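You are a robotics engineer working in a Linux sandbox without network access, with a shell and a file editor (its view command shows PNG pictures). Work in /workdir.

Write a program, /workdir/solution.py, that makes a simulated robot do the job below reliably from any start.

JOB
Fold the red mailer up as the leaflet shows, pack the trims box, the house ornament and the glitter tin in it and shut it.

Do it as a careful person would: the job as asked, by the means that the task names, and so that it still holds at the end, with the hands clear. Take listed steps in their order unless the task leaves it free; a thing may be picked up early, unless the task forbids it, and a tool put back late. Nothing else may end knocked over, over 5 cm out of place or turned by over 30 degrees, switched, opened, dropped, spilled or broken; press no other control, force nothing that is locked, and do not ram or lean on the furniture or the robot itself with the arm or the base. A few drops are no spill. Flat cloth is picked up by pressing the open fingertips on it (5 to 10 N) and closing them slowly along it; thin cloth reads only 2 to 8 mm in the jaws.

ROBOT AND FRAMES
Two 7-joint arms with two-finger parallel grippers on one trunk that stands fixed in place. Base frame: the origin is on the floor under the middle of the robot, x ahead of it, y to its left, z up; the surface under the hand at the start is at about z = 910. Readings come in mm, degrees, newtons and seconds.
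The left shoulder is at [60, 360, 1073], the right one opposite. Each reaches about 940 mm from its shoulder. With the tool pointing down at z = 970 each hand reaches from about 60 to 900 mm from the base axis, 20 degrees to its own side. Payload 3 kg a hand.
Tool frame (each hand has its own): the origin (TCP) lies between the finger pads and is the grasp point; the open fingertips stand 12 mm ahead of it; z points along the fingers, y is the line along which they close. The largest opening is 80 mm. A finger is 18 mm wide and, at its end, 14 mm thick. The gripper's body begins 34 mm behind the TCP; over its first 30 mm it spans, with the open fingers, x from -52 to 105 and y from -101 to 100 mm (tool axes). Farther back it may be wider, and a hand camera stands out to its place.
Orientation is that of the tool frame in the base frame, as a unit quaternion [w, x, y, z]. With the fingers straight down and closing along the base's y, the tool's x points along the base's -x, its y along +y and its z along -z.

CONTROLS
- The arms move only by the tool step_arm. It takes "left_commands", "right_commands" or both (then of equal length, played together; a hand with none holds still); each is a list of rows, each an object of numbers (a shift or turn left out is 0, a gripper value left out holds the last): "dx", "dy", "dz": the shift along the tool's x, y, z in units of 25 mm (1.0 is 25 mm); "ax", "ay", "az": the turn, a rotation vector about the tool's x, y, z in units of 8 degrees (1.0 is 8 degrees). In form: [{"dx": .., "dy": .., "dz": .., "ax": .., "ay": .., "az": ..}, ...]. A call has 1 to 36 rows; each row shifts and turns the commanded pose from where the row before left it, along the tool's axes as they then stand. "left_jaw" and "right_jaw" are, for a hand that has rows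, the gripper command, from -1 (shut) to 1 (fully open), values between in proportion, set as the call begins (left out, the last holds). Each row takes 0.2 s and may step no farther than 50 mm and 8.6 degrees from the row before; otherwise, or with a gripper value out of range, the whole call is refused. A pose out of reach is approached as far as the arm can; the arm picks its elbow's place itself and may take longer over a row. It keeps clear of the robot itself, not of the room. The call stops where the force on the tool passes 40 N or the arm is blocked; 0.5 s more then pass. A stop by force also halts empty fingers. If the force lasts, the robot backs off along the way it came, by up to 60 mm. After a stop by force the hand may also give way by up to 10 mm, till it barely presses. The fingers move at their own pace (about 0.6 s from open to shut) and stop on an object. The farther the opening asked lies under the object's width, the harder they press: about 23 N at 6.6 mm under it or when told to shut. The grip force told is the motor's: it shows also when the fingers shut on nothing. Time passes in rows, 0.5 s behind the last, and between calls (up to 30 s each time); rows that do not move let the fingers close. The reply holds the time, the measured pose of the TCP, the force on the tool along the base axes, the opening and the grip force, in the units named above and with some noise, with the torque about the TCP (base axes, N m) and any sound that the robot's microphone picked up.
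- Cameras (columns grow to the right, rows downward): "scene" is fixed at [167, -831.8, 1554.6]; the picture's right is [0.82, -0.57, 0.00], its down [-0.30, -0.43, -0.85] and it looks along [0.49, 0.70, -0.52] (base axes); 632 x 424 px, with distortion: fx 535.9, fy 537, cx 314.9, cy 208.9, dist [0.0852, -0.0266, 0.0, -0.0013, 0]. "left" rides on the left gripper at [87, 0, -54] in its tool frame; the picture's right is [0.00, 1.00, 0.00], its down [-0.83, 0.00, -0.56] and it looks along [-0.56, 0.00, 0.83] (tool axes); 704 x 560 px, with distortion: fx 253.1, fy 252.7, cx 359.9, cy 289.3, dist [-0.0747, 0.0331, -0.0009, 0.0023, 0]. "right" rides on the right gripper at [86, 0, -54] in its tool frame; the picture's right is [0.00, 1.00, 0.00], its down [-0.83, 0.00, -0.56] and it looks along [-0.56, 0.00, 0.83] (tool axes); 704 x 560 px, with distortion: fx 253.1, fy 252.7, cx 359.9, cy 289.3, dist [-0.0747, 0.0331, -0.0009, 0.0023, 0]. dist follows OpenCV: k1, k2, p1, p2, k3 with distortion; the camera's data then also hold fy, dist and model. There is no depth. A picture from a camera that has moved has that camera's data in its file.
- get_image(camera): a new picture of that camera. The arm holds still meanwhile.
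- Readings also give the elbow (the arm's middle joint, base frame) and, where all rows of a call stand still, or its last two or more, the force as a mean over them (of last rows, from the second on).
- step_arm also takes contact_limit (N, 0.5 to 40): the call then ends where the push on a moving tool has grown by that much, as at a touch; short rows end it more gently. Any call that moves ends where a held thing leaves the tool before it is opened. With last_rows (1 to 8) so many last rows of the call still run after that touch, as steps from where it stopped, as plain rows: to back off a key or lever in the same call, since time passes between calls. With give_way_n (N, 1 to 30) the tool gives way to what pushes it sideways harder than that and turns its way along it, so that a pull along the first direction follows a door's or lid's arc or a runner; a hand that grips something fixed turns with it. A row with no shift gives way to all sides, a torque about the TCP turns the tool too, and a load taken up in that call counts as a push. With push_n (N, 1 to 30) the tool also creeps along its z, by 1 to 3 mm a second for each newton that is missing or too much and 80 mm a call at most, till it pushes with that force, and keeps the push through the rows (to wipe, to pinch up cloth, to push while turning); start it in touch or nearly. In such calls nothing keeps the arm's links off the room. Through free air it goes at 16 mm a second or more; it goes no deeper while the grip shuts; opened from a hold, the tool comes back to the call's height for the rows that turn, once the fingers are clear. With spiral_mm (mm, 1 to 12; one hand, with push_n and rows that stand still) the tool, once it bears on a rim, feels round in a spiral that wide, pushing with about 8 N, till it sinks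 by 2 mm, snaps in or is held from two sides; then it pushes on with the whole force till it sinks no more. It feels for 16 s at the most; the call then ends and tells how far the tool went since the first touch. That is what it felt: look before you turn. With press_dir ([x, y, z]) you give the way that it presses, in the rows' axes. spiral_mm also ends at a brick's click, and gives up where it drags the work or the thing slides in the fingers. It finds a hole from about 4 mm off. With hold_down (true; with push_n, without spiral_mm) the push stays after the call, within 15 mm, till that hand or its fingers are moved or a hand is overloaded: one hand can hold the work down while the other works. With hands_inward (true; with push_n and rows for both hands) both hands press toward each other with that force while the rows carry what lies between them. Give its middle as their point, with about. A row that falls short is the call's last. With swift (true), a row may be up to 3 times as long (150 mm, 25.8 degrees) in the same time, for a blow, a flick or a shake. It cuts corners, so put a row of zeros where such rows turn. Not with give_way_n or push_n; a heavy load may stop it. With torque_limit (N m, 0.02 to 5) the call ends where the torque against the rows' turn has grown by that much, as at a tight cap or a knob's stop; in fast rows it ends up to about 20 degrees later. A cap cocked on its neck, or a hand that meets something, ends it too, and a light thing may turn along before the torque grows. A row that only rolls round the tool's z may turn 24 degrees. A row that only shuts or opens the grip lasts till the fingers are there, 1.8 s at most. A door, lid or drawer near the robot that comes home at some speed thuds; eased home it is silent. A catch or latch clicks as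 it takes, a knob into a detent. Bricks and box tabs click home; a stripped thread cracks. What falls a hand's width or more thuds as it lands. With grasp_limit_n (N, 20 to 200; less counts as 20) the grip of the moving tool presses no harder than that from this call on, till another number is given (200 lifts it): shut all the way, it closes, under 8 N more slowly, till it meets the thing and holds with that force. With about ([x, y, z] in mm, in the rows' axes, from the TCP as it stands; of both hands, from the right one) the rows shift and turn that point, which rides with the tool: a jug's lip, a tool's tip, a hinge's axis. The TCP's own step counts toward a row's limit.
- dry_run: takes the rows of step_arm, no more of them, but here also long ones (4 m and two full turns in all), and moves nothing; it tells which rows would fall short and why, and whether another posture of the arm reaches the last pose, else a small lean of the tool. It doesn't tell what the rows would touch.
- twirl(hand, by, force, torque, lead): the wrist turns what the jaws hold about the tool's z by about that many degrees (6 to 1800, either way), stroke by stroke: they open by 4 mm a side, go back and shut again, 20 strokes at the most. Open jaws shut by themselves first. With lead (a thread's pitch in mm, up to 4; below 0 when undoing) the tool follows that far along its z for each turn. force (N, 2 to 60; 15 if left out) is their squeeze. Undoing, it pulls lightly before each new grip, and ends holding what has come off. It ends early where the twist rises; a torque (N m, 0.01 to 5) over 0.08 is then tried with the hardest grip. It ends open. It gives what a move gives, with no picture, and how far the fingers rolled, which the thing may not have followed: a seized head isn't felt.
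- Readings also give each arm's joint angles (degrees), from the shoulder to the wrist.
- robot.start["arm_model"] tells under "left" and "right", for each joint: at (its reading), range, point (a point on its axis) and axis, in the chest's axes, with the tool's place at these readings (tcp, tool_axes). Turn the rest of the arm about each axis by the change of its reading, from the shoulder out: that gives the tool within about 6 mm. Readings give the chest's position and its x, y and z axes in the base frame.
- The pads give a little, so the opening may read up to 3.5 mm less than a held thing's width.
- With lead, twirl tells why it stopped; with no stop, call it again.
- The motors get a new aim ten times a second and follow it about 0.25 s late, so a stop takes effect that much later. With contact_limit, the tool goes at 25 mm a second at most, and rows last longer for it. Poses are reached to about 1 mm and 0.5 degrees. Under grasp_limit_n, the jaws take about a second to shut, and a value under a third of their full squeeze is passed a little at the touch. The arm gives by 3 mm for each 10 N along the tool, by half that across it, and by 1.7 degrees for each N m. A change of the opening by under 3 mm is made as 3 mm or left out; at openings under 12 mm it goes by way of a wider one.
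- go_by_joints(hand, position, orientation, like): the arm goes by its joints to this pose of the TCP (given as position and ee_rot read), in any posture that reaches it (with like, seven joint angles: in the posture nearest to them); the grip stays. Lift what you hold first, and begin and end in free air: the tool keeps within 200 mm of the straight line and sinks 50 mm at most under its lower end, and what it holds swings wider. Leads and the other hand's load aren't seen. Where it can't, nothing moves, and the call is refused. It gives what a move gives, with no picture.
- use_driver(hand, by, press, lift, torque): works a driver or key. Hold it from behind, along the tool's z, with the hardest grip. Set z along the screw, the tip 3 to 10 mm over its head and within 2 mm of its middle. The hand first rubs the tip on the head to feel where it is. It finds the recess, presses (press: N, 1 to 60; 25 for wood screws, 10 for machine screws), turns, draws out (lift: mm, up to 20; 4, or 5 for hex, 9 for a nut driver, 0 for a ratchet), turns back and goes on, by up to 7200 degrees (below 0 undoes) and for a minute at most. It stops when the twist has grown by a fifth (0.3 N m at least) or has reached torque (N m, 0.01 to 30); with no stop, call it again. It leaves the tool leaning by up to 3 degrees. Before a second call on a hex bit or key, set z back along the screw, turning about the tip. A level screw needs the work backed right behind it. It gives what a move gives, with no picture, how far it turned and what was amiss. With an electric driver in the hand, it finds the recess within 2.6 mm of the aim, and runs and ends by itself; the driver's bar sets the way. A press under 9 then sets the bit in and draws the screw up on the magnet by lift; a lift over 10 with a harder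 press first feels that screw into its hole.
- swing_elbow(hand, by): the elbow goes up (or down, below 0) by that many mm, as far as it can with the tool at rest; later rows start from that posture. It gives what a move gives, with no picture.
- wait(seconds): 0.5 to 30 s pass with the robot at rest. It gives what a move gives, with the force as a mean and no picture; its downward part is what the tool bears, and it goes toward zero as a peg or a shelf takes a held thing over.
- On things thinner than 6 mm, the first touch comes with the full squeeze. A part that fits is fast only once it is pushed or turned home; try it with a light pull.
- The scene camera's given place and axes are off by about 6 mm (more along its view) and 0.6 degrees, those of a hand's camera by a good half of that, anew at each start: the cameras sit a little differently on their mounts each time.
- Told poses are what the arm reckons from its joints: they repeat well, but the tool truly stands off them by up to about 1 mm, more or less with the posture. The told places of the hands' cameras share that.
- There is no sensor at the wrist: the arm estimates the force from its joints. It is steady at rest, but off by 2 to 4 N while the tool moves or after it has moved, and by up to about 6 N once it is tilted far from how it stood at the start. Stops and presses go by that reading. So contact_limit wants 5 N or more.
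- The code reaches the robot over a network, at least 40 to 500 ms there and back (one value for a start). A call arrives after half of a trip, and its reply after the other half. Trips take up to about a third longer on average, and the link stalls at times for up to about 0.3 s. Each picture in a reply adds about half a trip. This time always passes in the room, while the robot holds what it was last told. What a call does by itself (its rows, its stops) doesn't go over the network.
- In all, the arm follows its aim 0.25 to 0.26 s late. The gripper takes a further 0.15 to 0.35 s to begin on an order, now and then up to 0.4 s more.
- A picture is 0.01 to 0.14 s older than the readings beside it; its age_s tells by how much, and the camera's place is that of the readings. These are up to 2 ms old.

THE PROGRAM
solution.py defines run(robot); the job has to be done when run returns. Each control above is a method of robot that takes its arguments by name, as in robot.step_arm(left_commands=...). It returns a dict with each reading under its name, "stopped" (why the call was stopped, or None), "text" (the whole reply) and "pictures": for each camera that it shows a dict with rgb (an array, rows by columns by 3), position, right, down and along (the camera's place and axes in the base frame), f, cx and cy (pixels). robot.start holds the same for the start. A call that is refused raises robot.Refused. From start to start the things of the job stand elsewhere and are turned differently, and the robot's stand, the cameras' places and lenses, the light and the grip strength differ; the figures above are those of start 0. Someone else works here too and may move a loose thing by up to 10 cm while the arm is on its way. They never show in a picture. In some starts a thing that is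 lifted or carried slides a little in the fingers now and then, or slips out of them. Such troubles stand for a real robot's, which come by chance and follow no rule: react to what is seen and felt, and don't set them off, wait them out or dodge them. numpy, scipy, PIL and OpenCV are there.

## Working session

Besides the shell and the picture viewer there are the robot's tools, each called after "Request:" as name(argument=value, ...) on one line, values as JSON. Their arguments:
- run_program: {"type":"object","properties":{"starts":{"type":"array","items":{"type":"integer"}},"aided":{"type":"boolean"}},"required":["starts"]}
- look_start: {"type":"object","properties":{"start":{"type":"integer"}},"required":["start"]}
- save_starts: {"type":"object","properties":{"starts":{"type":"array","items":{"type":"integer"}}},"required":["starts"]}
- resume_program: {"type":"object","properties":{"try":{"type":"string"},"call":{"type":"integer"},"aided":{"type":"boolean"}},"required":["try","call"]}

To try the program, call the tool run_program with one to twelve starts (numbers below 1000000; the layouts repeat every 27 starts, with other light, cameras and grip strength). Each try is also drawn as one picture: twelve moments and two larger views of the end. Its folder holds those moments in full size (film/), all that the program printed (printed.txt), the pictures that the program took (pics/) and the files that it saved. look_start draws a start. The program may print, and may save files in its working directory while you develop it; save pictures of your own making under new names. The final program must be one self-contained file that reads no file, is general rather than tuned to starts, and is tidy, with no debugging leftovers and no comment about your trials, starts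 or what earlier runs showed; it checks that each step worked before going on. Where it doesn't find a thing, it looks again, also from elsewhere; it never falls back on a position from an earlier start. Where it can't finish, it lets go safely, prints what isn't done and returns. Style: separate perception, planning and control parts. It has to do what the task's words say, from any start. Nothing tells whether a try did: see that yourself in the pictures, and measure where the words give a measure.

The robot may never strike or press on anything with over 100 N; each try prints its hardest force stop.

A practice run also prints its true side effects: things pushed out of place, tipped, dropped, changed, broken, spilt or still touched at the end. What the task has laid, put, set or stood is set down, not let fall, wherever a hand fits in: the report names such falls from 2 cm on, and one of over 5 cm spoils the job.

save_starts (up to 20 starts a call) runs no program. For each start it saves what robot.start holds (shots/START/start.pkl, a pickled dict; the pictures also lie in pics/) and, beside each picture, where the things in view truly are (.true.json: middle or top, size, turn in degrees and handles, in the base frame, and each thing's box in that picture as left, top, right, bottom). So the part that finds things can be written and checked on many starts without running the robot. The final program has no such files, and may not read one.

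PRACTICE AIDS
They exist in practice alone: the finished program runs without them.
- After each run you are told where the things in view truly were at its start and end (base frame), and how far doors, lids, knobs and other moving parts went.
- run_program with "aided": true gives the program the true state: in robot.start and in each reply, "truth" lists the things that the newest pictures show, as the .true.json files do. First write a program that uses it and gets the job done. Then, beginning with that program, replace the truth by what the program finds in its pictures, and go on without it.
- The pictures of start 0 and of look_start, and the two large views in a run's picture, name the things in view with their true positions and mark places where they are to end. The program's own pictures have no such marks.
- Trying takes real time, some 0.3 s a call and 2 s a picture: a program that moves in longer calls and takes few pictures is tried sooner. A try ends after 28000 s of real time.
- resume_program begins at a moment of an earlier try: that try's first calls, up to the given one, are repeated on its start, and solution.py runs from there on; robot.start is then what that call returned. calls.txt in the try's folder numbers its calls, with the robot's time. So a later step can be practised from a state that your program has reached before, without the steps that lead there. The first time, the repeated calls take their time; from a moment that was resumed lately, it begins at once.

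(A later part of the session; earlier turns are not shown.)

```bash
cd /workdir; cat src/p6_job.py
```

```text
# =================================================================================================
# The job
# =================================================================================================

OTHER = {"right": "left", "left": "right"}
SURVEY = ((0, 70, -100, 20, 240), (-40, 80, -160, 32, 230), (-40, 170, 115, -20, 250))
SEARCH = (("right", 600, -150), ("right", 720, -50), ("right", 520, -280), ("left", 620, 250))


class Worker:
    """Looks and moves relative to the mailer. A left hand's poses are the right one's, mirrored."""

    def __init__(self, robot):
        self.arms, self.world = Arms(robot), World(910.0)
        self.room = self.work_pose = None
        self.setbacks = 0                        # how often the present step has gone wrong
        self.cramps = 0                          # and how often that was for lack of room or reach

    def at(self, hand, pose):
        return self.world.mailer @ mirrored(pose, SIDES[hand])

    def go(self, hand, *poses, jaw=None, **options):
        self.arms.move({hand: [self.at(hand, pose) for pose in poses]},
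                       None if jaw is None else {hand: jaw}, **options)

    def go_both(self, **paths):
        self.arms.move({hand: [self.at(hand, pose) for pose in poses] for hand, poses in paths.items()})

    def here(self, hand, measured=False):
        pose = self.arms.pose(hand) if measured else self.arms.aim[hand]
        return mirrored(inverse(self.world.mailer) @ pose, SIDES[hand])

    def approach(self, hand, *poses, jaw):
        """From free air to the first pose, which the hand turns for in the lobby, and on."""
        self.go(hand, make_pose(LOBBY, poses[0]), jaw=jaw)
        self.arms.forget(hand)
        self.go(hand, *poses, settle=True)

    def retire(self, hand, lookout=LOOKOUTS[0]):
        """From free air to the lookout."""
        here = self.here(hand)
        if np.abs(here - lookout).max() > 12:
            far = np.linalg.norm(here[:3, 3] - LOOKOUTS[0][:3, 3]) > 70
            self.go(hand, *[make_pose(LOBBY, here)] * int(far), lookout, lookout)
        self.arms.forget(hand)
        self.arms.take_posture(hand, ELBOW_UP)

    def look(self, moved=None):
        """Brings the hands to their lookouts and measures the mailer, with more views if it isn't as
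        expected. moved: crease: the angle it should now have."""
        world, views, moved = self.world, [], moved or {}
        suspects = sorted(CREASES, key=lambda name: name not in moved) if self.setbacks else moved
        for lookout, cameras in zip(LOOKOUTS, (SIDES, (*SIDES, "scene"))):
            for hand in SIDES:
                self.retire(hand, lookout)
            views += [self.arms.view(camera) for camera in cameras]
            state, share = world.track(views, moved, suspects)
            if share > 0.62 and all(abs(state[name] - moved.get(name, world.state[name])) < 15 for name in CREASES):
                break
        if share < 0.6:
            raise Trouble("the mailer isn't seen as it should be")
        world.accept(state)

    def check_place(self, *hands):
        """Makes sure, just before a touch, that the mailer is still where it was measured."""
        world = self.world
        state, share = world.locate([self.arms.view(hand) for hand in hands], world.state)
        if share > 0.55 and np.linalg.norm(mailer_pose(state)[:3, 3] - world.mailer[:3, 3]) > 6:
            raise Trouble("the mailer has moved")
        if share < 0.35 and not self.setbacks:
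            raise Trouble("the mailer isn't seen where it was")

    def shut_on_card(self, hand, least=1.5, most=8.0):
        if not least < self.arms.set_jaws(hand, 0) < most:
            raise Trouble(f"the {hand} hand missed the card")

    def hold_front(self, hand, u, height=34.0, pitch=0.0):
        """Pinches the front wall. Gives the hand's pose."""
        pose = front_pinch(u, self.world.state["front"], height, pitch)
        self.approach(hand, make_pose((u + 20, FRONT_V - 10, 160), pose), raised(pose, 70), jaw=36)
        self.check_place(hand)
        self.go(hand, pose, step=15, settle=True)
        self.shut_on_card(hand)
        return pose

    def hold_side(self, hand):
        """Pinches the hand's own side wall, once that is rolled in. Gives the hand's pose."""
        self.approach(hand, shift(x=60) @ backed(SIDE_HOLD, 90), backed(SIDE_HOLD, 60), jaw=34)
        self.check_place(hand)
        self.go(hand, SIDE_HOLD, step=15, settle=True)
        self.shut_on_card(hand, 5, 13)
        return SIDE_HOLD

    def let_go(self, hand, opening=30.0, distance=60.0):
        self.arms.set_jaws(hand, opening, rows=3)
        self.go(hand, backed(self.here(hand), distance))
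        self.arms.forget(hand)

    def hold_down(self, hand, pose, force=25.0):
        self.arms.press(hand, self.at(hand, pose), force)

    def crease(self, hand, wall, pose_at, tool_point, angles, goal):
        """Presses a wall on through the angles till it is at the goal or resists. Gives the last."""
        for angle in angles:
            self.go(hand, pose_at(angle), pose_at(angle))
            if fold_reached(self.here(hand, True), tool_point, wall) > goal or self.arms.force(hand)[2] > 20:
                break
        return angle

    def require(self, names, least, most=180):
        for name in names:
            if not least <= self.world.state[name] <= most:
                raise Trouble(f"the {name} stands at {self.world.state[name]:.0f} degrees")


class Layout(Worker):
    """Surveys the counter, moves the things about and lays the blank out at the counter's edge."""

    def overlook(self, station):
        """Both hands look at the flat blank from one of the survey's stations."""
        ahead, aside, azimuth, pitch, distance = station
        x, y, z = np.clip(apply(self.world.mailer, BLANK_MIDDLE), (520, 0, 0), (640, 180, 2000))
        poses = {hand: placed((x + ahead, y - side * aside, z), downward(side * azimuth, pitch), (0, 0, distance))
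                 for hand, side in SIDES.items()}
        self.travel(**poses)
        return [self.arms.view(hand) for hand in SIDES]

    def travel(self, **poses):
        """Up, over and down."""
        aim = self.arms.aim
        self.arms.move({hand: [raised(aim[hand], 0.7 * max(pose[2, 3] - aim[hand][2, 3], 0)), pose, pose, pose]
                        for hand, pose in poses.items()}, settle=True)
        for hand in poses:
            self.arms.forget(hand)

    def stand_by(self, hand, aside=380):
        self.travel(**{hand: placed((430, 10 - aside * SIDES[hand], self.world.state["z"] + 290), downward(180))})

    def survey(self):
        world = self.world
        first = [self.arms.view(*pair) for pair in self.arms.robot.start["pictures"].items()]
        world.state, _ = search_blank(first, world.state)
        views = [view for station in SURVEY for view in self.overlook(station)] + [self.arms.view("scene")]
        world.state, _ = search_blank(views, world.state)
        if not world.calibrate(views):
            raise Trouble("the flat blank wasn't found")
        edge = find_counter_edge(views + first, world.state)
        if edge is None:
            raise Trouble("the counter's edge wasn't found")
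        for aside in (190, 380):
            self.stand_by("right", aside)
            views.append(self.arms.view("right"))
        for name in world.find_things(views, THINGS):
            views += self.seek(name)
        self.room = Room(carve_heights(views + first, world.state), world.state["z"], edge).without(world.things)
        self.work_pose = choose_work_pose(self.room)

    def seek(self, name):
        """Looks for a thing from above, where it was last and here and there. Gives the views."""
        world, views, stations = self.world, [], list(SEARCH)
        if name in world.things:
            x, y = world.things[name][:2, 3]
            stations.insert(0, ("right" if y < 150 else "left", min(x - 30, 700), y))
        for hand, x, y in stations:
            self.stand_by(OTHER[hand])
            self.travel(**{hand: placed((x, y, world.state["z"] + 290), downward(180, 10))})
            views.append(self.arms.view(hand))
            if not world.find_things(views[-1:], [name]):
                return views
        if name in world.things and world.find_fallen(views, name) and world.find_fallen(self.look_down(name), name):
            return views
        raise Trouble(f"the {name} wasn't found")

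    def look_down(self, name):
        """Two views straight down, beside a thing."""
        x, y, z = self.world.things[name][:3, 3]
        hand, views = "right" if y < 150 else "left", []
        self.stand_by(OTHER[hand])
        for ahead, aside in ((-50, -50), (0, 50)):
            self.travel(**{hand: placed((min(x + ahead, 790), y + aside, z + 260), downward(-20 * SIDES[hand], -35))})
            views.append(self.arms.view(hand))
        return views

    def look_round(self, name):
        """Sees more exactly how much room there is round a thing."""
        views, state = self.look_down(name), self.world.state
        self.room = self.room.lowered(np.minimum(carve_heights(views, state),
                                                 slope_heights(views, state, self.world.things[name][:2, 3])))
        if not self.world.track_thing(views, name):
            self.seek(name)

    def look_at_blank(self):
        views = self.overlook(SURVEY[0])
        state, share = self.world.locate(views, self.world.state)
        if share < 0.7:
            views += self.overlook(SURVEY[1])
            state, share = self.world.locate(views, search_blank(views, state)[0])
        if share < 0.6:
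            raise Trouble("the flat blank wasn't found")
        self.world.expect(mailer_pose(state))

    def room_for(self, name, state=None, but=None):
        """The room with the mailer and the other things in it."""
        others = {other: pose for other, pose in self.world.things.items() if other not in (name, but)}
        return self.room.holding(others, state or self.world.state)

    def routes(self, name, hand, end, points, loaded=False):
        """Ways for the hand to a pose, the best first."""
        start, places = self.arms.aim[hand], [LOBBY]
        if loaded:
            places += itertools.product((190, 240, 290), (-25, 30), (start[2, 3] - self.room.z, 115))
        detours = [apply(self.world.mailer, np.multiply(place, (side, 1, 1))) for place in places
                   for side in (1, -1) if place is LOBBY or side * (self.world.state["y"] - start[1, 3]) > 0]
        ways = plan_routes(self.room_for(name), hand, start, end, points, [start[:3, 3]] * loaded + detours, loaded)
        return [poses for cost, poses in ways if cost < ways[0][0] + 8]

    def choose_grasp(self, name, plain, sequel=None):
        """The hand, its grasp in the thing's frame and its way there; None if none has room.
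        sequel(hand, grasp): the ranked ways to go on from a grasp."""
        pose = self.world.things[name]
        grasps = plan_grasps(self.room_for(name), name, pose, plain)
        if sequel:
            grasps = ranked([(cost + way[0], hand, grasp) for cost, hand, grasp in thinned(grasps, pose)
                             for way in sequel(hand, grasp)[:1]], np.inf)
        for _, hand, grasp in grasps[:12]:
            self.stand_by(OTHER[hand])
            route = self.routes(name, hand, way_down(pose @ grasp)[0], hand_points(GRASP_OPENING))[0]
            if self.arms.reaches({hand: route + way_down(pose @ grasp)}):
                return hand, grasp, route
        return None

    def come_over(self, hand, name, route, opening):
        """Takes the route to above a thing. Tells whether that is still where it was."""
        before = self.world.things[name]
        self.arms.move({hand: [*route, route[-1]]}, {hand: opening}, settle=True)
        self.arms.forget(hand)
        if not self.world.track_thing([self.arms.view(hand)], name):
            self.seek(name)
            return False
        return displacement(name, before, self.world.things[name]) < 10

    def pick_up(self, name, plain, sequel=None):
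        """Takes a thing, with a plain grasp or with any; makes room for that first if need be.
        Gives the hand and its pose in the thing's frame."""
        looked = False
        for _ in range(8):
            if self.world.standing_height(name):
                self.topple(name)
            elif choice := self.choose_grasp(name, plain, sequel):
                hand, grasp, route = choice
                if self.come_over(hand, name, route, GRASP_OPENING) and self.grip(hand, name, grasp):
                    return hand, grasp
            elif not looked:
                self.look_round(name)
                looked = True
            elif plain and self.choose_grasp(name, False):
                self.park(name, self.room.reserving([], self.work_pose))
            else:
                self.make_room(name)
        raise Trouble(f"the {name} could not be taken")

    def grip(self, hand, name, grasp):
        """From above a thing down to it and, with it, up a little. Tells whether it was caught."""
        arms, (above, near, pose) = self.arms, way_down(self.world.things[name] @ grasp)
        arms.move({hand: [near]}, step=20, settle=True)
        arms.move({hand: [pose]}, step=8)
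        if 44 < arms.set_jaws(hand, 0, rows=5) < 64:
            arms.move({hand: [raised(pose, 10), near]}, step=15, carrying=True)
            return True
        arms.set_jaws(hand, GRASP_OPENING)
        arms.move({hand: [near, above]}, step=20)
        arms.forget(hand)
        return False

    def make_room(self, name):
        """Takes away a neighbour that hems a thing in, or else pushes the thing."""
        things = self.world.things
        distances = {other: np.linalg.norm(things[other][:3, 3] - things[name][:3, 3]) for other in things
                     if other != name and other not in self.world.packed}
        neighbour = next((other for other in sorted(distances, key=distances.get)
                          if distances[other] < 170 and self.choose_grasp(other, False)), None)
        helps = neighbour and plan_grasps(self.room_for(name, None, neighbour), name, things[name], False)
        if not helps and self.push_free(name):
            return
        if not neighbour:
            raise OutOfReach(f"there is no room to take the {name}")
        self.park(neighbour, self.room.reserving([], self.work_pose, things[name]))

    def push_free(self, name):
        """Pushes a thing that is hemmed in to where it can be taken. Tells whether there is a way."""
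        for _, hand, poses, end in plan_pushes(self.room_for(name), name, self.world.things[name])[:10]:
            if self.push(name, hand, poses):
                self.world.things[name] = end
                self.seek(name)
                return True
        return False

    def topple(self, name):
        """Lays a thing flat that has come to stand on an edge."""
        ways = plan_topples(self.room_for(name), name, self.world.things[name], self.world.standing_height(name))
        if not any(self.push(name, hand, poses) for _, hand, poses in ways[:10]):
            raise OutOfReach(f"there is no room to lay the {name} flat")
        self.seek(name)

    def push(self, name, hand, poses):
        """Takes the shut fingers down to the first pose, through the others and up, if the arm can."""
        arms = self.arms
        self.stand_by(OTHER[hand])
        route = self.routes(name, hand, raised(way_down(poses[0])[0], 30), hand_points(0))[0]
        if not arms.reaches({hand: route + poses}):
            return False
        arms.move({hand: route}, {hand: 0}, settle=True)
        arms.move({hand: way_down(poses[0])}, step=10)
        arms.move({hand: poses}, step=5)
        arms.move({hand: way_down(poses[-2])[::-1]}, step=15, settle=True)
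        arms.forget(hand)
        return True

    def carry(self, hand, name, grasp, *poses):
        load = apply(inverse(grasp), thing_points(name) - (0, 0, 8))
        routes = self.routes(name, hand, poses[0], np.vstack([hand_points(50), load]), loaded=True)
        route = next((route for route in routes[:8] if self.arms.reaches({hand: route})), routes[0])
        self.arms.move({hand: [*route, *poses[1:], poses[-1]]}, step=25, carrying=True, settle=True)

    def park(self, name, taken):
        """Sets a thing down where it is out of the way and easy to take."""
        arms, things = self.arms, self.world.things

        def spots(hand, grasp):
            later = self.room_for(name, open_box(self.work_pose))
            return plan_parking(self.room_for(name), later, taken, name, things[name], hand, grasp)

        hand, grasp = self.pick_up(name, False, spots)
        spot = next((spot for _, spot in spots(hand, grasp)[:10] if arms.reaches({hand: way_down(spot @ grasp)})),
                    things[name])
        above, near, pose = way_down(spot @ grasp)
        self.carry(hand, name, grasp, near)
        arms.move({hand: [raised(pose, 0.7)] * 2}, step=8, carrying=True)
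        arms.set_jaws(hand, GRASP_OPENING)
        arms.forget(hand)
        things[name] = spot
        self.come_over(hand, name, [near, above], GRASP_OPENING)

    def lay_out(self):
        """Clears the way and slides the blank till its front wall stands out over the edge."""
        for name in THINGS if self.setbacks else ():
            self.seek(name)
        seen, unsettled = False, set() if self.setbacks else set(THINGS)
        for _ in range(16):
            off = inverse(self.work_pose) @ self.world.mailer
            arrived = abs(off[0, 3]) < 12 and -10 < off[1, 3] < 3 and abs(yaw_of(off)) < 2
            path = [self.world.mailer] if arrived else plan_slide(self.room, self.world.mailer, self.work_pose)
            taken = self.room.reserving(path, self.work_pose)
            gaps = {name: taken.clearance([pose], thing_points(name))[0] for name, pose in self.world.things.items()}
            movers = [name for name in sorted(gaps, key=gaps.get)
                      if gaps[name] < 4 or arrived and name in unsettled and self.is_awkward(name)]
            if movers:
                self.park(movers[0], taken)
                unsettled.discard(movers[0])
                seen = False
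            elif not seen:
                self.look_at_blank()
                seen = True
            elif arrived:
                return
            else:
                self.slide(path)
                seen = False
        raise Trouble("the blank didn't get to the counter's edge")

    def is_awkward(self, name):
        """Whether a thing will be hard to take once the box stands in the arm's way."""
        later = self.room_for(name, open_box(self.room.handy_pose(self.work_pose[1, 3])))
        return not ranked(plan_grasps(later, name, self.world.things[name], False), 2)

    def slide(self, path):
        """Slides the blank along as much of the path as the hands can with one hold."""
        arms = self.arms

        def cage(poses, gap, height=0.0):
            return {hand: [raised(pose @ notch_pose(*notch, gap), height) for pose in poses]
                    for hand, notch in notches.items()}

        for count, notches in plan_strokes(self.room.holding(self.world.things), path)[:8]:
            above, stroke = cage(path[:1], 5, 60), cage([*path[:count:3], path[count - 1]], 0)
            if arms.reaches({hand: above[hand] + stroke[hand] for hand in SIDES}):
                break
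        else:
            raise OutOfReach("the blank can't be slid from where it lies")
        arms.move(cage(path[:1] * 3, 5, 60), dict.fromkeys(SIDES, NOTCH_OPENING), settle=True)
        arms.forget(*SIDES)
        self.check_place(*SIDES)
        try:
            arms.move(cage(path[:1], 5, 5), step=15, settle=True)
            arms.move(cage(path[:1], 5, -0.4), step=2)
            arms.move(cage(path[:1], 0.8, -0.4), step=3)
            arms.move(cage(path[:count], 0.8, -0.4), step=9)
            self.world.expect(path[count - 1])
            arms.move(cage([path[count - 1]], 2, 6), step=3)
        finally:
            arms.move({hand: [raised(arms.aim[hand], 55)] for hand in SIDES}, step=20)
            arms.forget(*SIDES)
```

```bash
cd /workdir; cat src/p7_fold.py src/p8_run.py
```

```text
class Job(Layout):
    """The leaflet's steps and the packing. Each begins and ends with the hands at their lookouts."""

    TRIES = 7
    ELSEWHERE = ((0, 0), (0, 0), (20, 20), (-15, -20), (25, -10), (-15, 25), (0, 0))

    def begin(self):
        """Looks again after a setback, and brings the mailer back to where the hands work best; or
        a little elsewhere, if they have lacked room or reach there."""
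        if self.setbacks:
            self.look()
        ahead, aside = self.ELSEWHERE[self.cramps]
        goal = shift(ahead, aside * (4 if "left inner" in self.world.locked else 1)) @ self.work_pose
        off = inverse(goal) @ self.world.mailer
        if np.linalg.norm(off[:2, 3]) > 15 or abs(yaw_of(off)) > 9:
            hand = "right" if self.world.state["y"] < 130 else "left"
            pose = self.hold_side(hand) if self.world.state["left wing"] > 45 else self.hold_front(hand, 30, 44)
            self.arms.move({hand: [goal @ mirrored(pose, SIDES[hand])]}, step=10)
            self.world.expect(goal)
            self.let_go(hand)
            self.look()

    def raise_front_wall(self):
        self.look()
        if self.world.state["front"] < 20 and self.setbacks:
            self.lay_out()
            self.look()
        if self.world.state["front"] < 78:
            self.lift_front_wall(0 if self.world.state["front"] < 60 else 40)
        self.require(["front"], 78, 95)
        self.work_pose = self.room.handy_pose(self.work_pose[1, 3])

    def lift_front_wall(self, first):
        """Lifts the wall, from that angle on, and creases it well past upright."""
        start = shift(y=-30) @ front_lift(first, 5)
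        self.arms.take_posture("right", ELBOW_OUT)
        self.approach("left", raised(BASE_HOLD, 70), jaw=OPEN)
        self.approach("right", raised(start, 100), start, jaw=OPEN)
        self.check_place("left")
        self.hold_down("left", BASE_HOLD)
        self.go("right", front_lift(first, 5), step=8)
        self.go("right", *[front_lift(a) for a in (*range(0, 30, 3), *range(30, 141, 5)) if a >= first])
        angle = self.crease("right", "front", front_lift, FRONT_FINGER, range(146, 176, 3), 148)
        self.go("right", *[front_lift(a, 3) for a in range(angle - 5, 70, -5)])
        self.arms.forget("right")
        self.go("right", shift(60, 0, 80) @ self.here("right"))
        self.arms.ease_off("left", 80)
        self.look({"front": 84, "right front ear": -5, "left front ear": -5})

    def raise_back_wall(self):
        self.begin()
        if self.world.state["back"] < 76:
            self.crease_back_wall(self.world.state["back"])
        self.require(["back"], 76, 95)

    def crease_back_wall(self, angle):
        """Raises the wall from that angle, by the lid, and creases it well past upright."""
        if angle < 40:
            self.lift_by_wing(max(angle, 0))
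            self.hold_down("right", MIDDLE_HOLD)
            self.go("left", *[folded(("back", a)) @ wing_pinch(10) for a in (*range(58, 77, 3), *range(73, 54, -3))])
            self.arms.ease_off("right", 90)
            self.go("right", raised(FLAP_HOLD, 70), raised(FLAP_HOLD, 50))
            self.arms.forget("right")
            angle = 55
        else:
            self.approach("right", raised(FLAP_HOLD, 70), jaw=60)
            self.approach("left", shift(x=70) @ lid_lever(angle - 6), lid_lever(angle - 6), jaw=OPEN)
        self.hold_down("right", FLAP_HOLD)
        self.go("left", lid_lever(angle), jaw=OPEN, step=12)
        self.go("left", *map(lid_lever, sweep(angle + 3, 143, 4)))
        self.arms.ease_off("right", 120)
        way = [shift(110, 0, 65) @ back_press(125), raised(back_press(125), 30)]
        self.go("right", *way, back_press(122), jaw=0, settle=True)
        self.go("right", *map(back_press, range(126, 151, 3)))
        angle = self.crease("right", "back", back_press, FRONT_PAD, sweep(153, 168, 2.5), 148.5)
        self.go("right", *map(back_press, np.arange(angle - 4, 122, -4)), *way[::-1], shift(90, 0, 35) @ way[0])
        self.arms.forget("right")
        self.go("left", *map(lid_lever, range(140, 73, -6)))
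        self.go("left", shift(x=70) @ self.here("left"), settle=True)
        self.look({"back": 83, "lid": 0, "right back ear": -8, "left back ear": -8})

    def lift_by_wing(self, back):
        """Rolls the blank up by its front wall so that the left hand can pinch a wing, and lays it
        down again with the lid raised. back: the back wall's angle so far."""
        def wing(roll, pitch, fold, *pinch):
            return tipped(roll, -END_U, pitch) @ folded(("back", max(fold, back))) @ wing_pinch(*pinch)

        def over_base(pitch):
            return shift(*apply(tipped(0, 1, pitch), (30, -3, CARD)) - (30, -3, CARD)) @ MIDDLE_HOLD

        catch, shares = wing(26, -11, 0, 0, -47, -10, 165), sweep(0, 1, 1 / 15)[1:]
        self.approach("left", backed(catch, 70), jaw=OPEN)
        grip = self.hold_front("right", 30)
        self.go("right", *[tipped(26 * k, END_U, 5 * k) @ grip for k in sweep(0.1, 1, 0.1)])
        self.go("left", catch, step=10)
        self.go_both(right=[tipped(26 - 26 * k, END_U, 5 + 5 * k) @ grip for k in shares],
                     left=[wing(26 - 26 * k, 43 * k - 11, 10 * k, 10 * k, 47 * k - 47, 15 * k - 10, 165 + 18 * k)
                           for k in shares])
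        self.shut_on_card("left")
        self.let_go("right", 50, 70)
        self.go("right", raised(over_base(32), 60), raised(over_base(32), 2), jaw=60)
        self.go_both(right=[raised(over_base(32 - 32 * k), 1) for k in shares],
                     left=[wing(0, 32 - 32 * k, 10 + 46 * k, 10) for k in shares])

    def fold_ears(self, hand):
        self.begin()
        state, ears = self.world.state, {f"{hand} back ear": self.fold_back_ear, f"{hand} front ear": self.fold_front_ear}
        open_ears = [ear for ear in ears if state[ear] < 58]
        if open_ears:
            self.hold_front(OTHER[hand], 72, 54, 29)
            for ear in open_ears:
                ears[ear](hand, state[PANELS[ear][0]])
            self.let_go(OTHER[hand])
            self.look({**dict.fromkeys(open_ears, 70), "back": state["back"] - 2})
        self.require(ears, 58, 100)

    def fold_back_ear(self, hand, wall):
        def beside(skew, out, off):
            way = folded(("back", wall), ("back ear", 32))[:3, :3] @ (out, 0, off)
            return shift(*way) @ back_ear_pinch(32, wall, skew)

        self.approach(hand, raised(beside(25, 65, 8), 50), beside(25, 50, 8), jaw=OPEN)
        self.go(hand, beside(25, 17, 8), beside(25, 15, -6), beside(38, 0, -6), step=10)
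        self.go(hand, back_ear_pinch(32, wall), jaw=0)
        self.shut_on_card(hand)
        self.go(hand, *[back_ear_pinch(a, np.interp(a, (32, 50), (wall, 80))) for a in sweep(38, 90, 6)])
        self.go(hand, *[shift(x=-4) @ back_ear_pinch(90, 80)] * 3, jaw=14)
        pushing = back_ear_pinch(90, 80, 27)
        self.go(hand, shift(x=-8) @ pushing, shift(x=-36) @ pushing, step=5)
        way_out = ((-28, -9, 0), (-14, -15, 1), (4, -17, 2), (14, -17, 4), (14, -30, 50))
        self.go(hand, *[shift(*offset) @ pushing for offset in way_out], step=8)
        self.arms.forget(hand)

    def fold_front_ear(self, hand, wall):
        start, end = front_ear_pinch(22, wall), front_ear_pinch(122, wall)
        self.go(hand, shift(x=45) @ backed(start, 90), backed(start, 70), jaw=60, settle=True)
        self.go(hand, start, step=15)
        self.arms.set_jaws(hand, 5.5)
        self.go(hand, *[front_ear_pinch(a, wall) for a in sweep(27, 122, 5.3)])
        self.go(hand, *[end @ shift(y=7)] * 2, jaw=14)
        self.go(hand, *[end @ shift(y=10)] * 2)
        self.go(hand, *[front_ear_pinch(a, wall) for a in sweep(122, 76, 6.6)])
        self.let_go(hand, 24)
        self.go(hand, shift(60, 0, 40) @ self.here(hand))

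    def roll_side(self, hand):
        if not self.setbacks:
            self.arms.clicks = 0
        self.begin()
        if f"{hand} inner" in self.world.locked:
            return
        if self.world.state[f"{hand} outer"] > 80:
            self.approach(hand, raised(side_pinch(28, 46), 80), side_pinch(28, 46), jaw=34)
            self.lock_side(hand)
        elif hand == "right":
            self.roll_first_side()
        else:
            self.roll_second_side()
        self.look()

    def roll_first_side(self):
        """The right side, with both walls held upright so that their ears let the top down."""
        grip = self.hold_front("left", 45)
        self.raise_side("right", grip, END_U)
        self.go("left", folded(("front", 90 - self.world.state["front"])) @ grip, step=3)
        self.go("right", *map(side_roll, range(68, 153, 4)))
        self.let_go("left", 20)
        self.go("left", shift(40, 0, 170) @ self.here("left"), shift(30, -40, 70) @ lid_prop(90), jaw=0)
        self.go("left", raised(lid_prop(63), 50), lid_prop(63))
        slack = self.arms.force("left")
        self.go("left", lid_prop(91), step=10)
        if np.linalg.norm(self.arms.force("left") - slack) > 8:      # the back ear is caught on the top's end
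            self.go("right", *map(side_roll, (*range(148, 131, -4), *range(132, 153, 4))))
        self.roll_inner_wall("right")
        self.lock_side("right")
        self.go("left", lid_prop(86), raised(lid_prop(86), 55), shift(120, -100, 55) @ lid_prop(86))

    def roll_second_side(self):
        """The left side, whose ears are pressed in further first, now that the walls are stiff."""
        grip = self.hold_front("right", 58)
        for wall in ("back", "front"):
            near = shift(x=18) @ ear_press(wall, 70)
            clear = shift(25, -15 * (wall == "back"), 45) @ near
            self.retire("left")
            self.approach("left", clear, near, jaw=OPEN)
            self.go("left", *[ear_press(wall, a) for a in (*range(62, 163, 5), *range(155, 60, -8))], near, clear)
            self.arms.forget("left")
        self.retire("left")
        self.raise_side("left", grip, 100)
        self.go("left", *map(side_roll, range(68, 153, 4)))
        self.let_go("right", 20)
        self.go("right", shift(120, 0, 40) @ self.here("right"))
        self.roll_inner_wall("left")
        self.lock_side("left")

    def raise_side(self, hand, grip, pivot):
        """Rolls the mailer up for a finger to get under the side flap, which stays on the finger as
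        the mailer is laid down again."""
        roll, shares = bearing(np.sqrt((pivot + 220) ** 2 - 140 ** 2), 140), sweep(0, 1, 1 / 15)[1:]
        under = side_catch(roll, -pivot, 0, 30)
        self.go(hand, make_pose(LOBBY, under), jaw=ROLL_OPENING)
        self.go(hand, shift(36, 0, 35) @ under, settle=True)
        self.go(OTHER[hand], *[tipped(roll * k, pivot) @ grip for k in sweep(0.1, 1, 0.1)])
        self.go(hand, under, step=15)
        self.go_both(**{OTHER[hand]: [tipped(roll - roll * k, pivot) @ grip for k in shares],
                        hand: [side_catch(roll - roll * k, -pivot, 65 * k * (0.7 + 0.3 * k), 30 - 30 * k)
                               for k in shares]})

    def roll_inner_wall(self, hand):
        self.go(hand, *map(side_roll, range(156, 237, 4)))
        if self.arms.force(hand)[2] > 14:
            raise Trouble(f"the {hand} wall didn't roll in")
        for opening in (38, 28):
            self.go(hand, *[side_pinch(opening, 49, 18)] * 3, jaw=opening)
        self.go(hand, *[side_pinch(14, 46)] * 3, jaw=18)

    def lock_side(self, hand):
        """Pinches the inner wall to the outer one, time and again, and presses its tabs into the slots."""
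        arms = self.arms
        for pinches in range(24):
            self.go(hand, *[side_pinch(11, 46)] * 4, jaw=0)
            if arms.opening(hand) < 5:
                break
            if arms.opening(hand) < 9.7 + 0.03 * pinches:
                self.go(hand, *[side_pinch(11, 42)] * 2, jaw=14)
                arms.set_jaws(hand, 8.6)
                self.press_wall(hand, 31, lambda: arms.clicks)
            if arms.clicks:
                break
            arms.set_jaws(hand, arms.opening(hand) + 5, rows=2)
        arms.forget(hand)
        self.go(hand, *[side_pinch(11, 42)] * 2, jaw=16)
        self.press_wall(hand, 30, lambda: arms.force(hand)[2] > 24)
        self.let_go(hand)
        if not arms.clicks:
            raise Trouble(f"the {hand} wall's tabs didn't click home")
        self.world.state.update(rolled_side(hand), front=88, back=89)
        self.world.locked.update(rolled_side(hand))

    def press_wall(self, hand, force, enough):
        """Presses on the side wall's top with the palm, with up to that force, till it is enough."""
        z = 34.0
        for _ in range(7):
            self.go(hand, *[side_pinch(11, z)] * 3)
            if enough():
                break
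            z -= np.clip((force - self.arms.force(hand)[2]) / 2, -2, 6)
        self.go(hand, *[side_pinch(11, 41)] * 3)

    def pack(self, name):
        world = self.world
        if self.setbacks:
            self.look()
            self.seek(name)
        if not self.is_packed(name):
            self.begin()
            self.put_in(name)
        world.packed[name] = inverse(world.mailer) @ world.things[name]
        self.look()

    def put_in(self, name):
        """Lays a thing in its slot; or in the middle, on top, if another has slipped out of its own."""
        arms, world = self.arms, self.world
        strays = sum(abs(pose[0, 3] - SLOT_U * SLOTS[other]) > 9 for other, pose in world.packed.items())
        side = 0 if strays else SLOTS[name]
        hand, grasp = self.pick_up(name, plain=True)
        facing = turn("z", -90 - yaw_of(grasp))
        end = world.mailer @ raised(slot_pose(side), (0, 3, 20)[strays]) @ facing @ grasp
        inward = -side * world.mailer[:3, 0]

        def over(height, way):
            return shift(*inward * way) @ raised(end, height)

        self.carry(hand, name, grasp, shift(*-20 * world.mailer[:3, 1]) @ over(95, 12), over(84, 12))
        self.check_place(*SIDES)
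        arms.move({hand: [over(12, 8), over(2, 0), end]}, step=12, carrying=True)
        width = arms.opening(hand)
        arms.move({hand: [end] * 4}, {hand: width + 7})
        world.things[name] = world.mailer @ shift(SLOT_U * side, 3, CARD) @ facing
        arms.forget(hand)
        if side:                                 # the inner finger nudges it out, to make room for the third
            arms.move({hand: [end, end, over(0, -1.5), over(0, -3), over(0, -3)]}, {hand: width - 1})
            arms.move({hand: [over(0, 1.5)] * 2}, {hand: width + 5})
        arms.move({hand: [over(25, 6), over(90, 12), over(90, 12)]}, step=15)
        arms.forget(hand)
        if not world.track_thing([arms.view(hand)], name) or not self.is_packed(name):
            raise Trouble(f"the {name} isn't seen in the box")

    def is_packed(self, name):
        u, v, _ = apply(inverse(self.world.mailer), self.world.things[name][:3, 3])
        return abs(u) < OUTER_U - 20 and abs(v) < BACK_V - 15

    def fold_wings(self):
        self.work_pose = self.room.handy_pose(min(self.work_pose[1, 3], 100))
        self.begin()
        for hand in ("left", "right"):
            if self.world.state[f"{hand} wing"] < 86:
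                self.fold_wing(hand)
        self.require(["left wing", "right wing"], 86, 105)

    def fold_wing(self, hand):
        self.hold_front(OTHER[hand], 42, 52)
        start = shift(y=12) @ wing_press(0)
        self.approach(hand, shift(50, -50, 60) @ start, shift(45, 0, 20) @ start, start, jaw=OPEN)
        self.go(hand, *map(wing_press, (*range(0, 100, 6), *range(102, 175, 4), *range(168, 70, -8))),
                shift(30, -20, 20) @ wing_press(72))
        self.arms.forget(hand)
        self.let_go(OTHER[hand], distance=110)
        self.look({f"{hand} wing": 91})

    def fold_tuck(self):
        self.begin()
        state = self.world.state
        if state["tuck"] < 42:
            self.crease_tuck(state["lid"], state["tuck"])
        self.require(["tuck"], 42)

    def hold_left_wall(self):
        self.approach("left", shift(90, 0, 90) @ TOP_HOLD, raised(TOP_HOLD, 20), jaw=70)
        self.check_place("left")
        self.hold_down("left", TOP_HOLD, 18)

    def leave_left_wall(self):
        self.arms.ease_off("left", 8)
        self.go("left", shift(70, 0, 30) @ self.here("left"))
        self.arms.forget("left")

    def crease_tuck(self, lid, angle):
        """Pinches the tuck flap, which stands at that angle, and folds it with the lid drawn back."""
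        start, first = tuck_pinch(lid, angle), max(angle, 15 - lid)
        self.approach("right", shift(30, -40, 10) @ backed(start, 50), backed(start, 50), jaw=50)
        self.hold_left_wall()
        self.go("right", start, step=15)
        self.go("right", *[tuck_pinch(lid, first)] * 3, jaw=0)
        self.shut_on_card("right")
        self.go("right", *[tuck_pinch(lid - (lid + 11) * k, first + (102 - first) * k) for k in sweep(0, 1, 1 / 17)])
        rest = max(lid - 40, 0)
        self.go("right", *[tuck_pinch(rest - (rest + 11) * k, 54 + 48 * k) for k in sweep(7 / 8, 0, 1 / 8)])
        self.let_go("right", 30, 45)
        self.leave_left_wall()
        self.look({"lid": rest, "tuck": 50})

    def shut_lid(self):
        if self.setbacks:
            self.fold_tuck()
        lid, tuck = self.world.state["lid"], self.world.state["tuck"]
        if lid < 87:
            inside = lid > 58 and tuck > 90
            stroke = list(map(lid_press, sweep(lid - 4, 93, 0.9))) if inside else closing_stroke(lid, min(tuck, 75))
            self.approach("right", shift(40, -70, 35) @ stroke[0], raised(stroke[0], 25), jaw=STRADDLE)
            self.hold_left_wall()
            self.go("right", *stroke, *stroke[-1:] * 10, step=10)
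            self.go("right", raised(stroke[-1], 90), step=10)
            self.arms.forget("right")
            self.leave_left_wall()
            self.look({"lid": 91, "tuck": 88})
        self.require(["lid"], 87)

    def steps(self):
        return [("find the mailer and the things", self.survey),
                ("lay the blank out", self.lay_out),
                ("raise the front wall", self.raise_front_wall),
                ("raise the back wall", self.raise_back_wall),
                *[(f"fold the {hand} ears in", partial(self.fold_ears, hand)) for hand in ("left", "right")],
                *[(f"roll the {hand} wall in", partial(self.roll_side, hand)) for hand in ("right", "left")],
                *[(f"pack the {name}", partial(self.pack, name)) for name in SLOTS],
                ("fold the lid's wings", self.fold_wings),
                ("fold the tuck flap", self.fold_tuck),
                ("shut the lid", self.shut_lid)]

    def attempt(self, name, step):
        """Does a step. After a trouble the hands go back to free air and the step begins anew, with
        a new look. Tells whether it got done."""
        self.cramps = 0
        for self.setbacks in range(self.TRIES):
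            try:
                step()
                return True
            except Trouble as trouble:
                print(f"Trying to {name}: {trouble}.")
                self.cramps += isinstance(trouble, OutOfReach)
                self.arms.go_back()
        return False

    def give_up(self):
        """Leaves the hands open and clear of everything."""
        for hand in SIDES:
            with suppress(Trouble):
                self.arms.set_jaws(hand, OPEN)
                self.stand_by(hand)


def run(robot):
    job = Job(robot)
    steps = job.steps()
    for index, (name, step) in enumerate(steps):
        if not job.attempt(name, step):
            job.give_up()
            print("Not done:", "; ".join(name for name, _ in steps[index:]))
            return
    print("The mailer is folded, packed and shut.")
```

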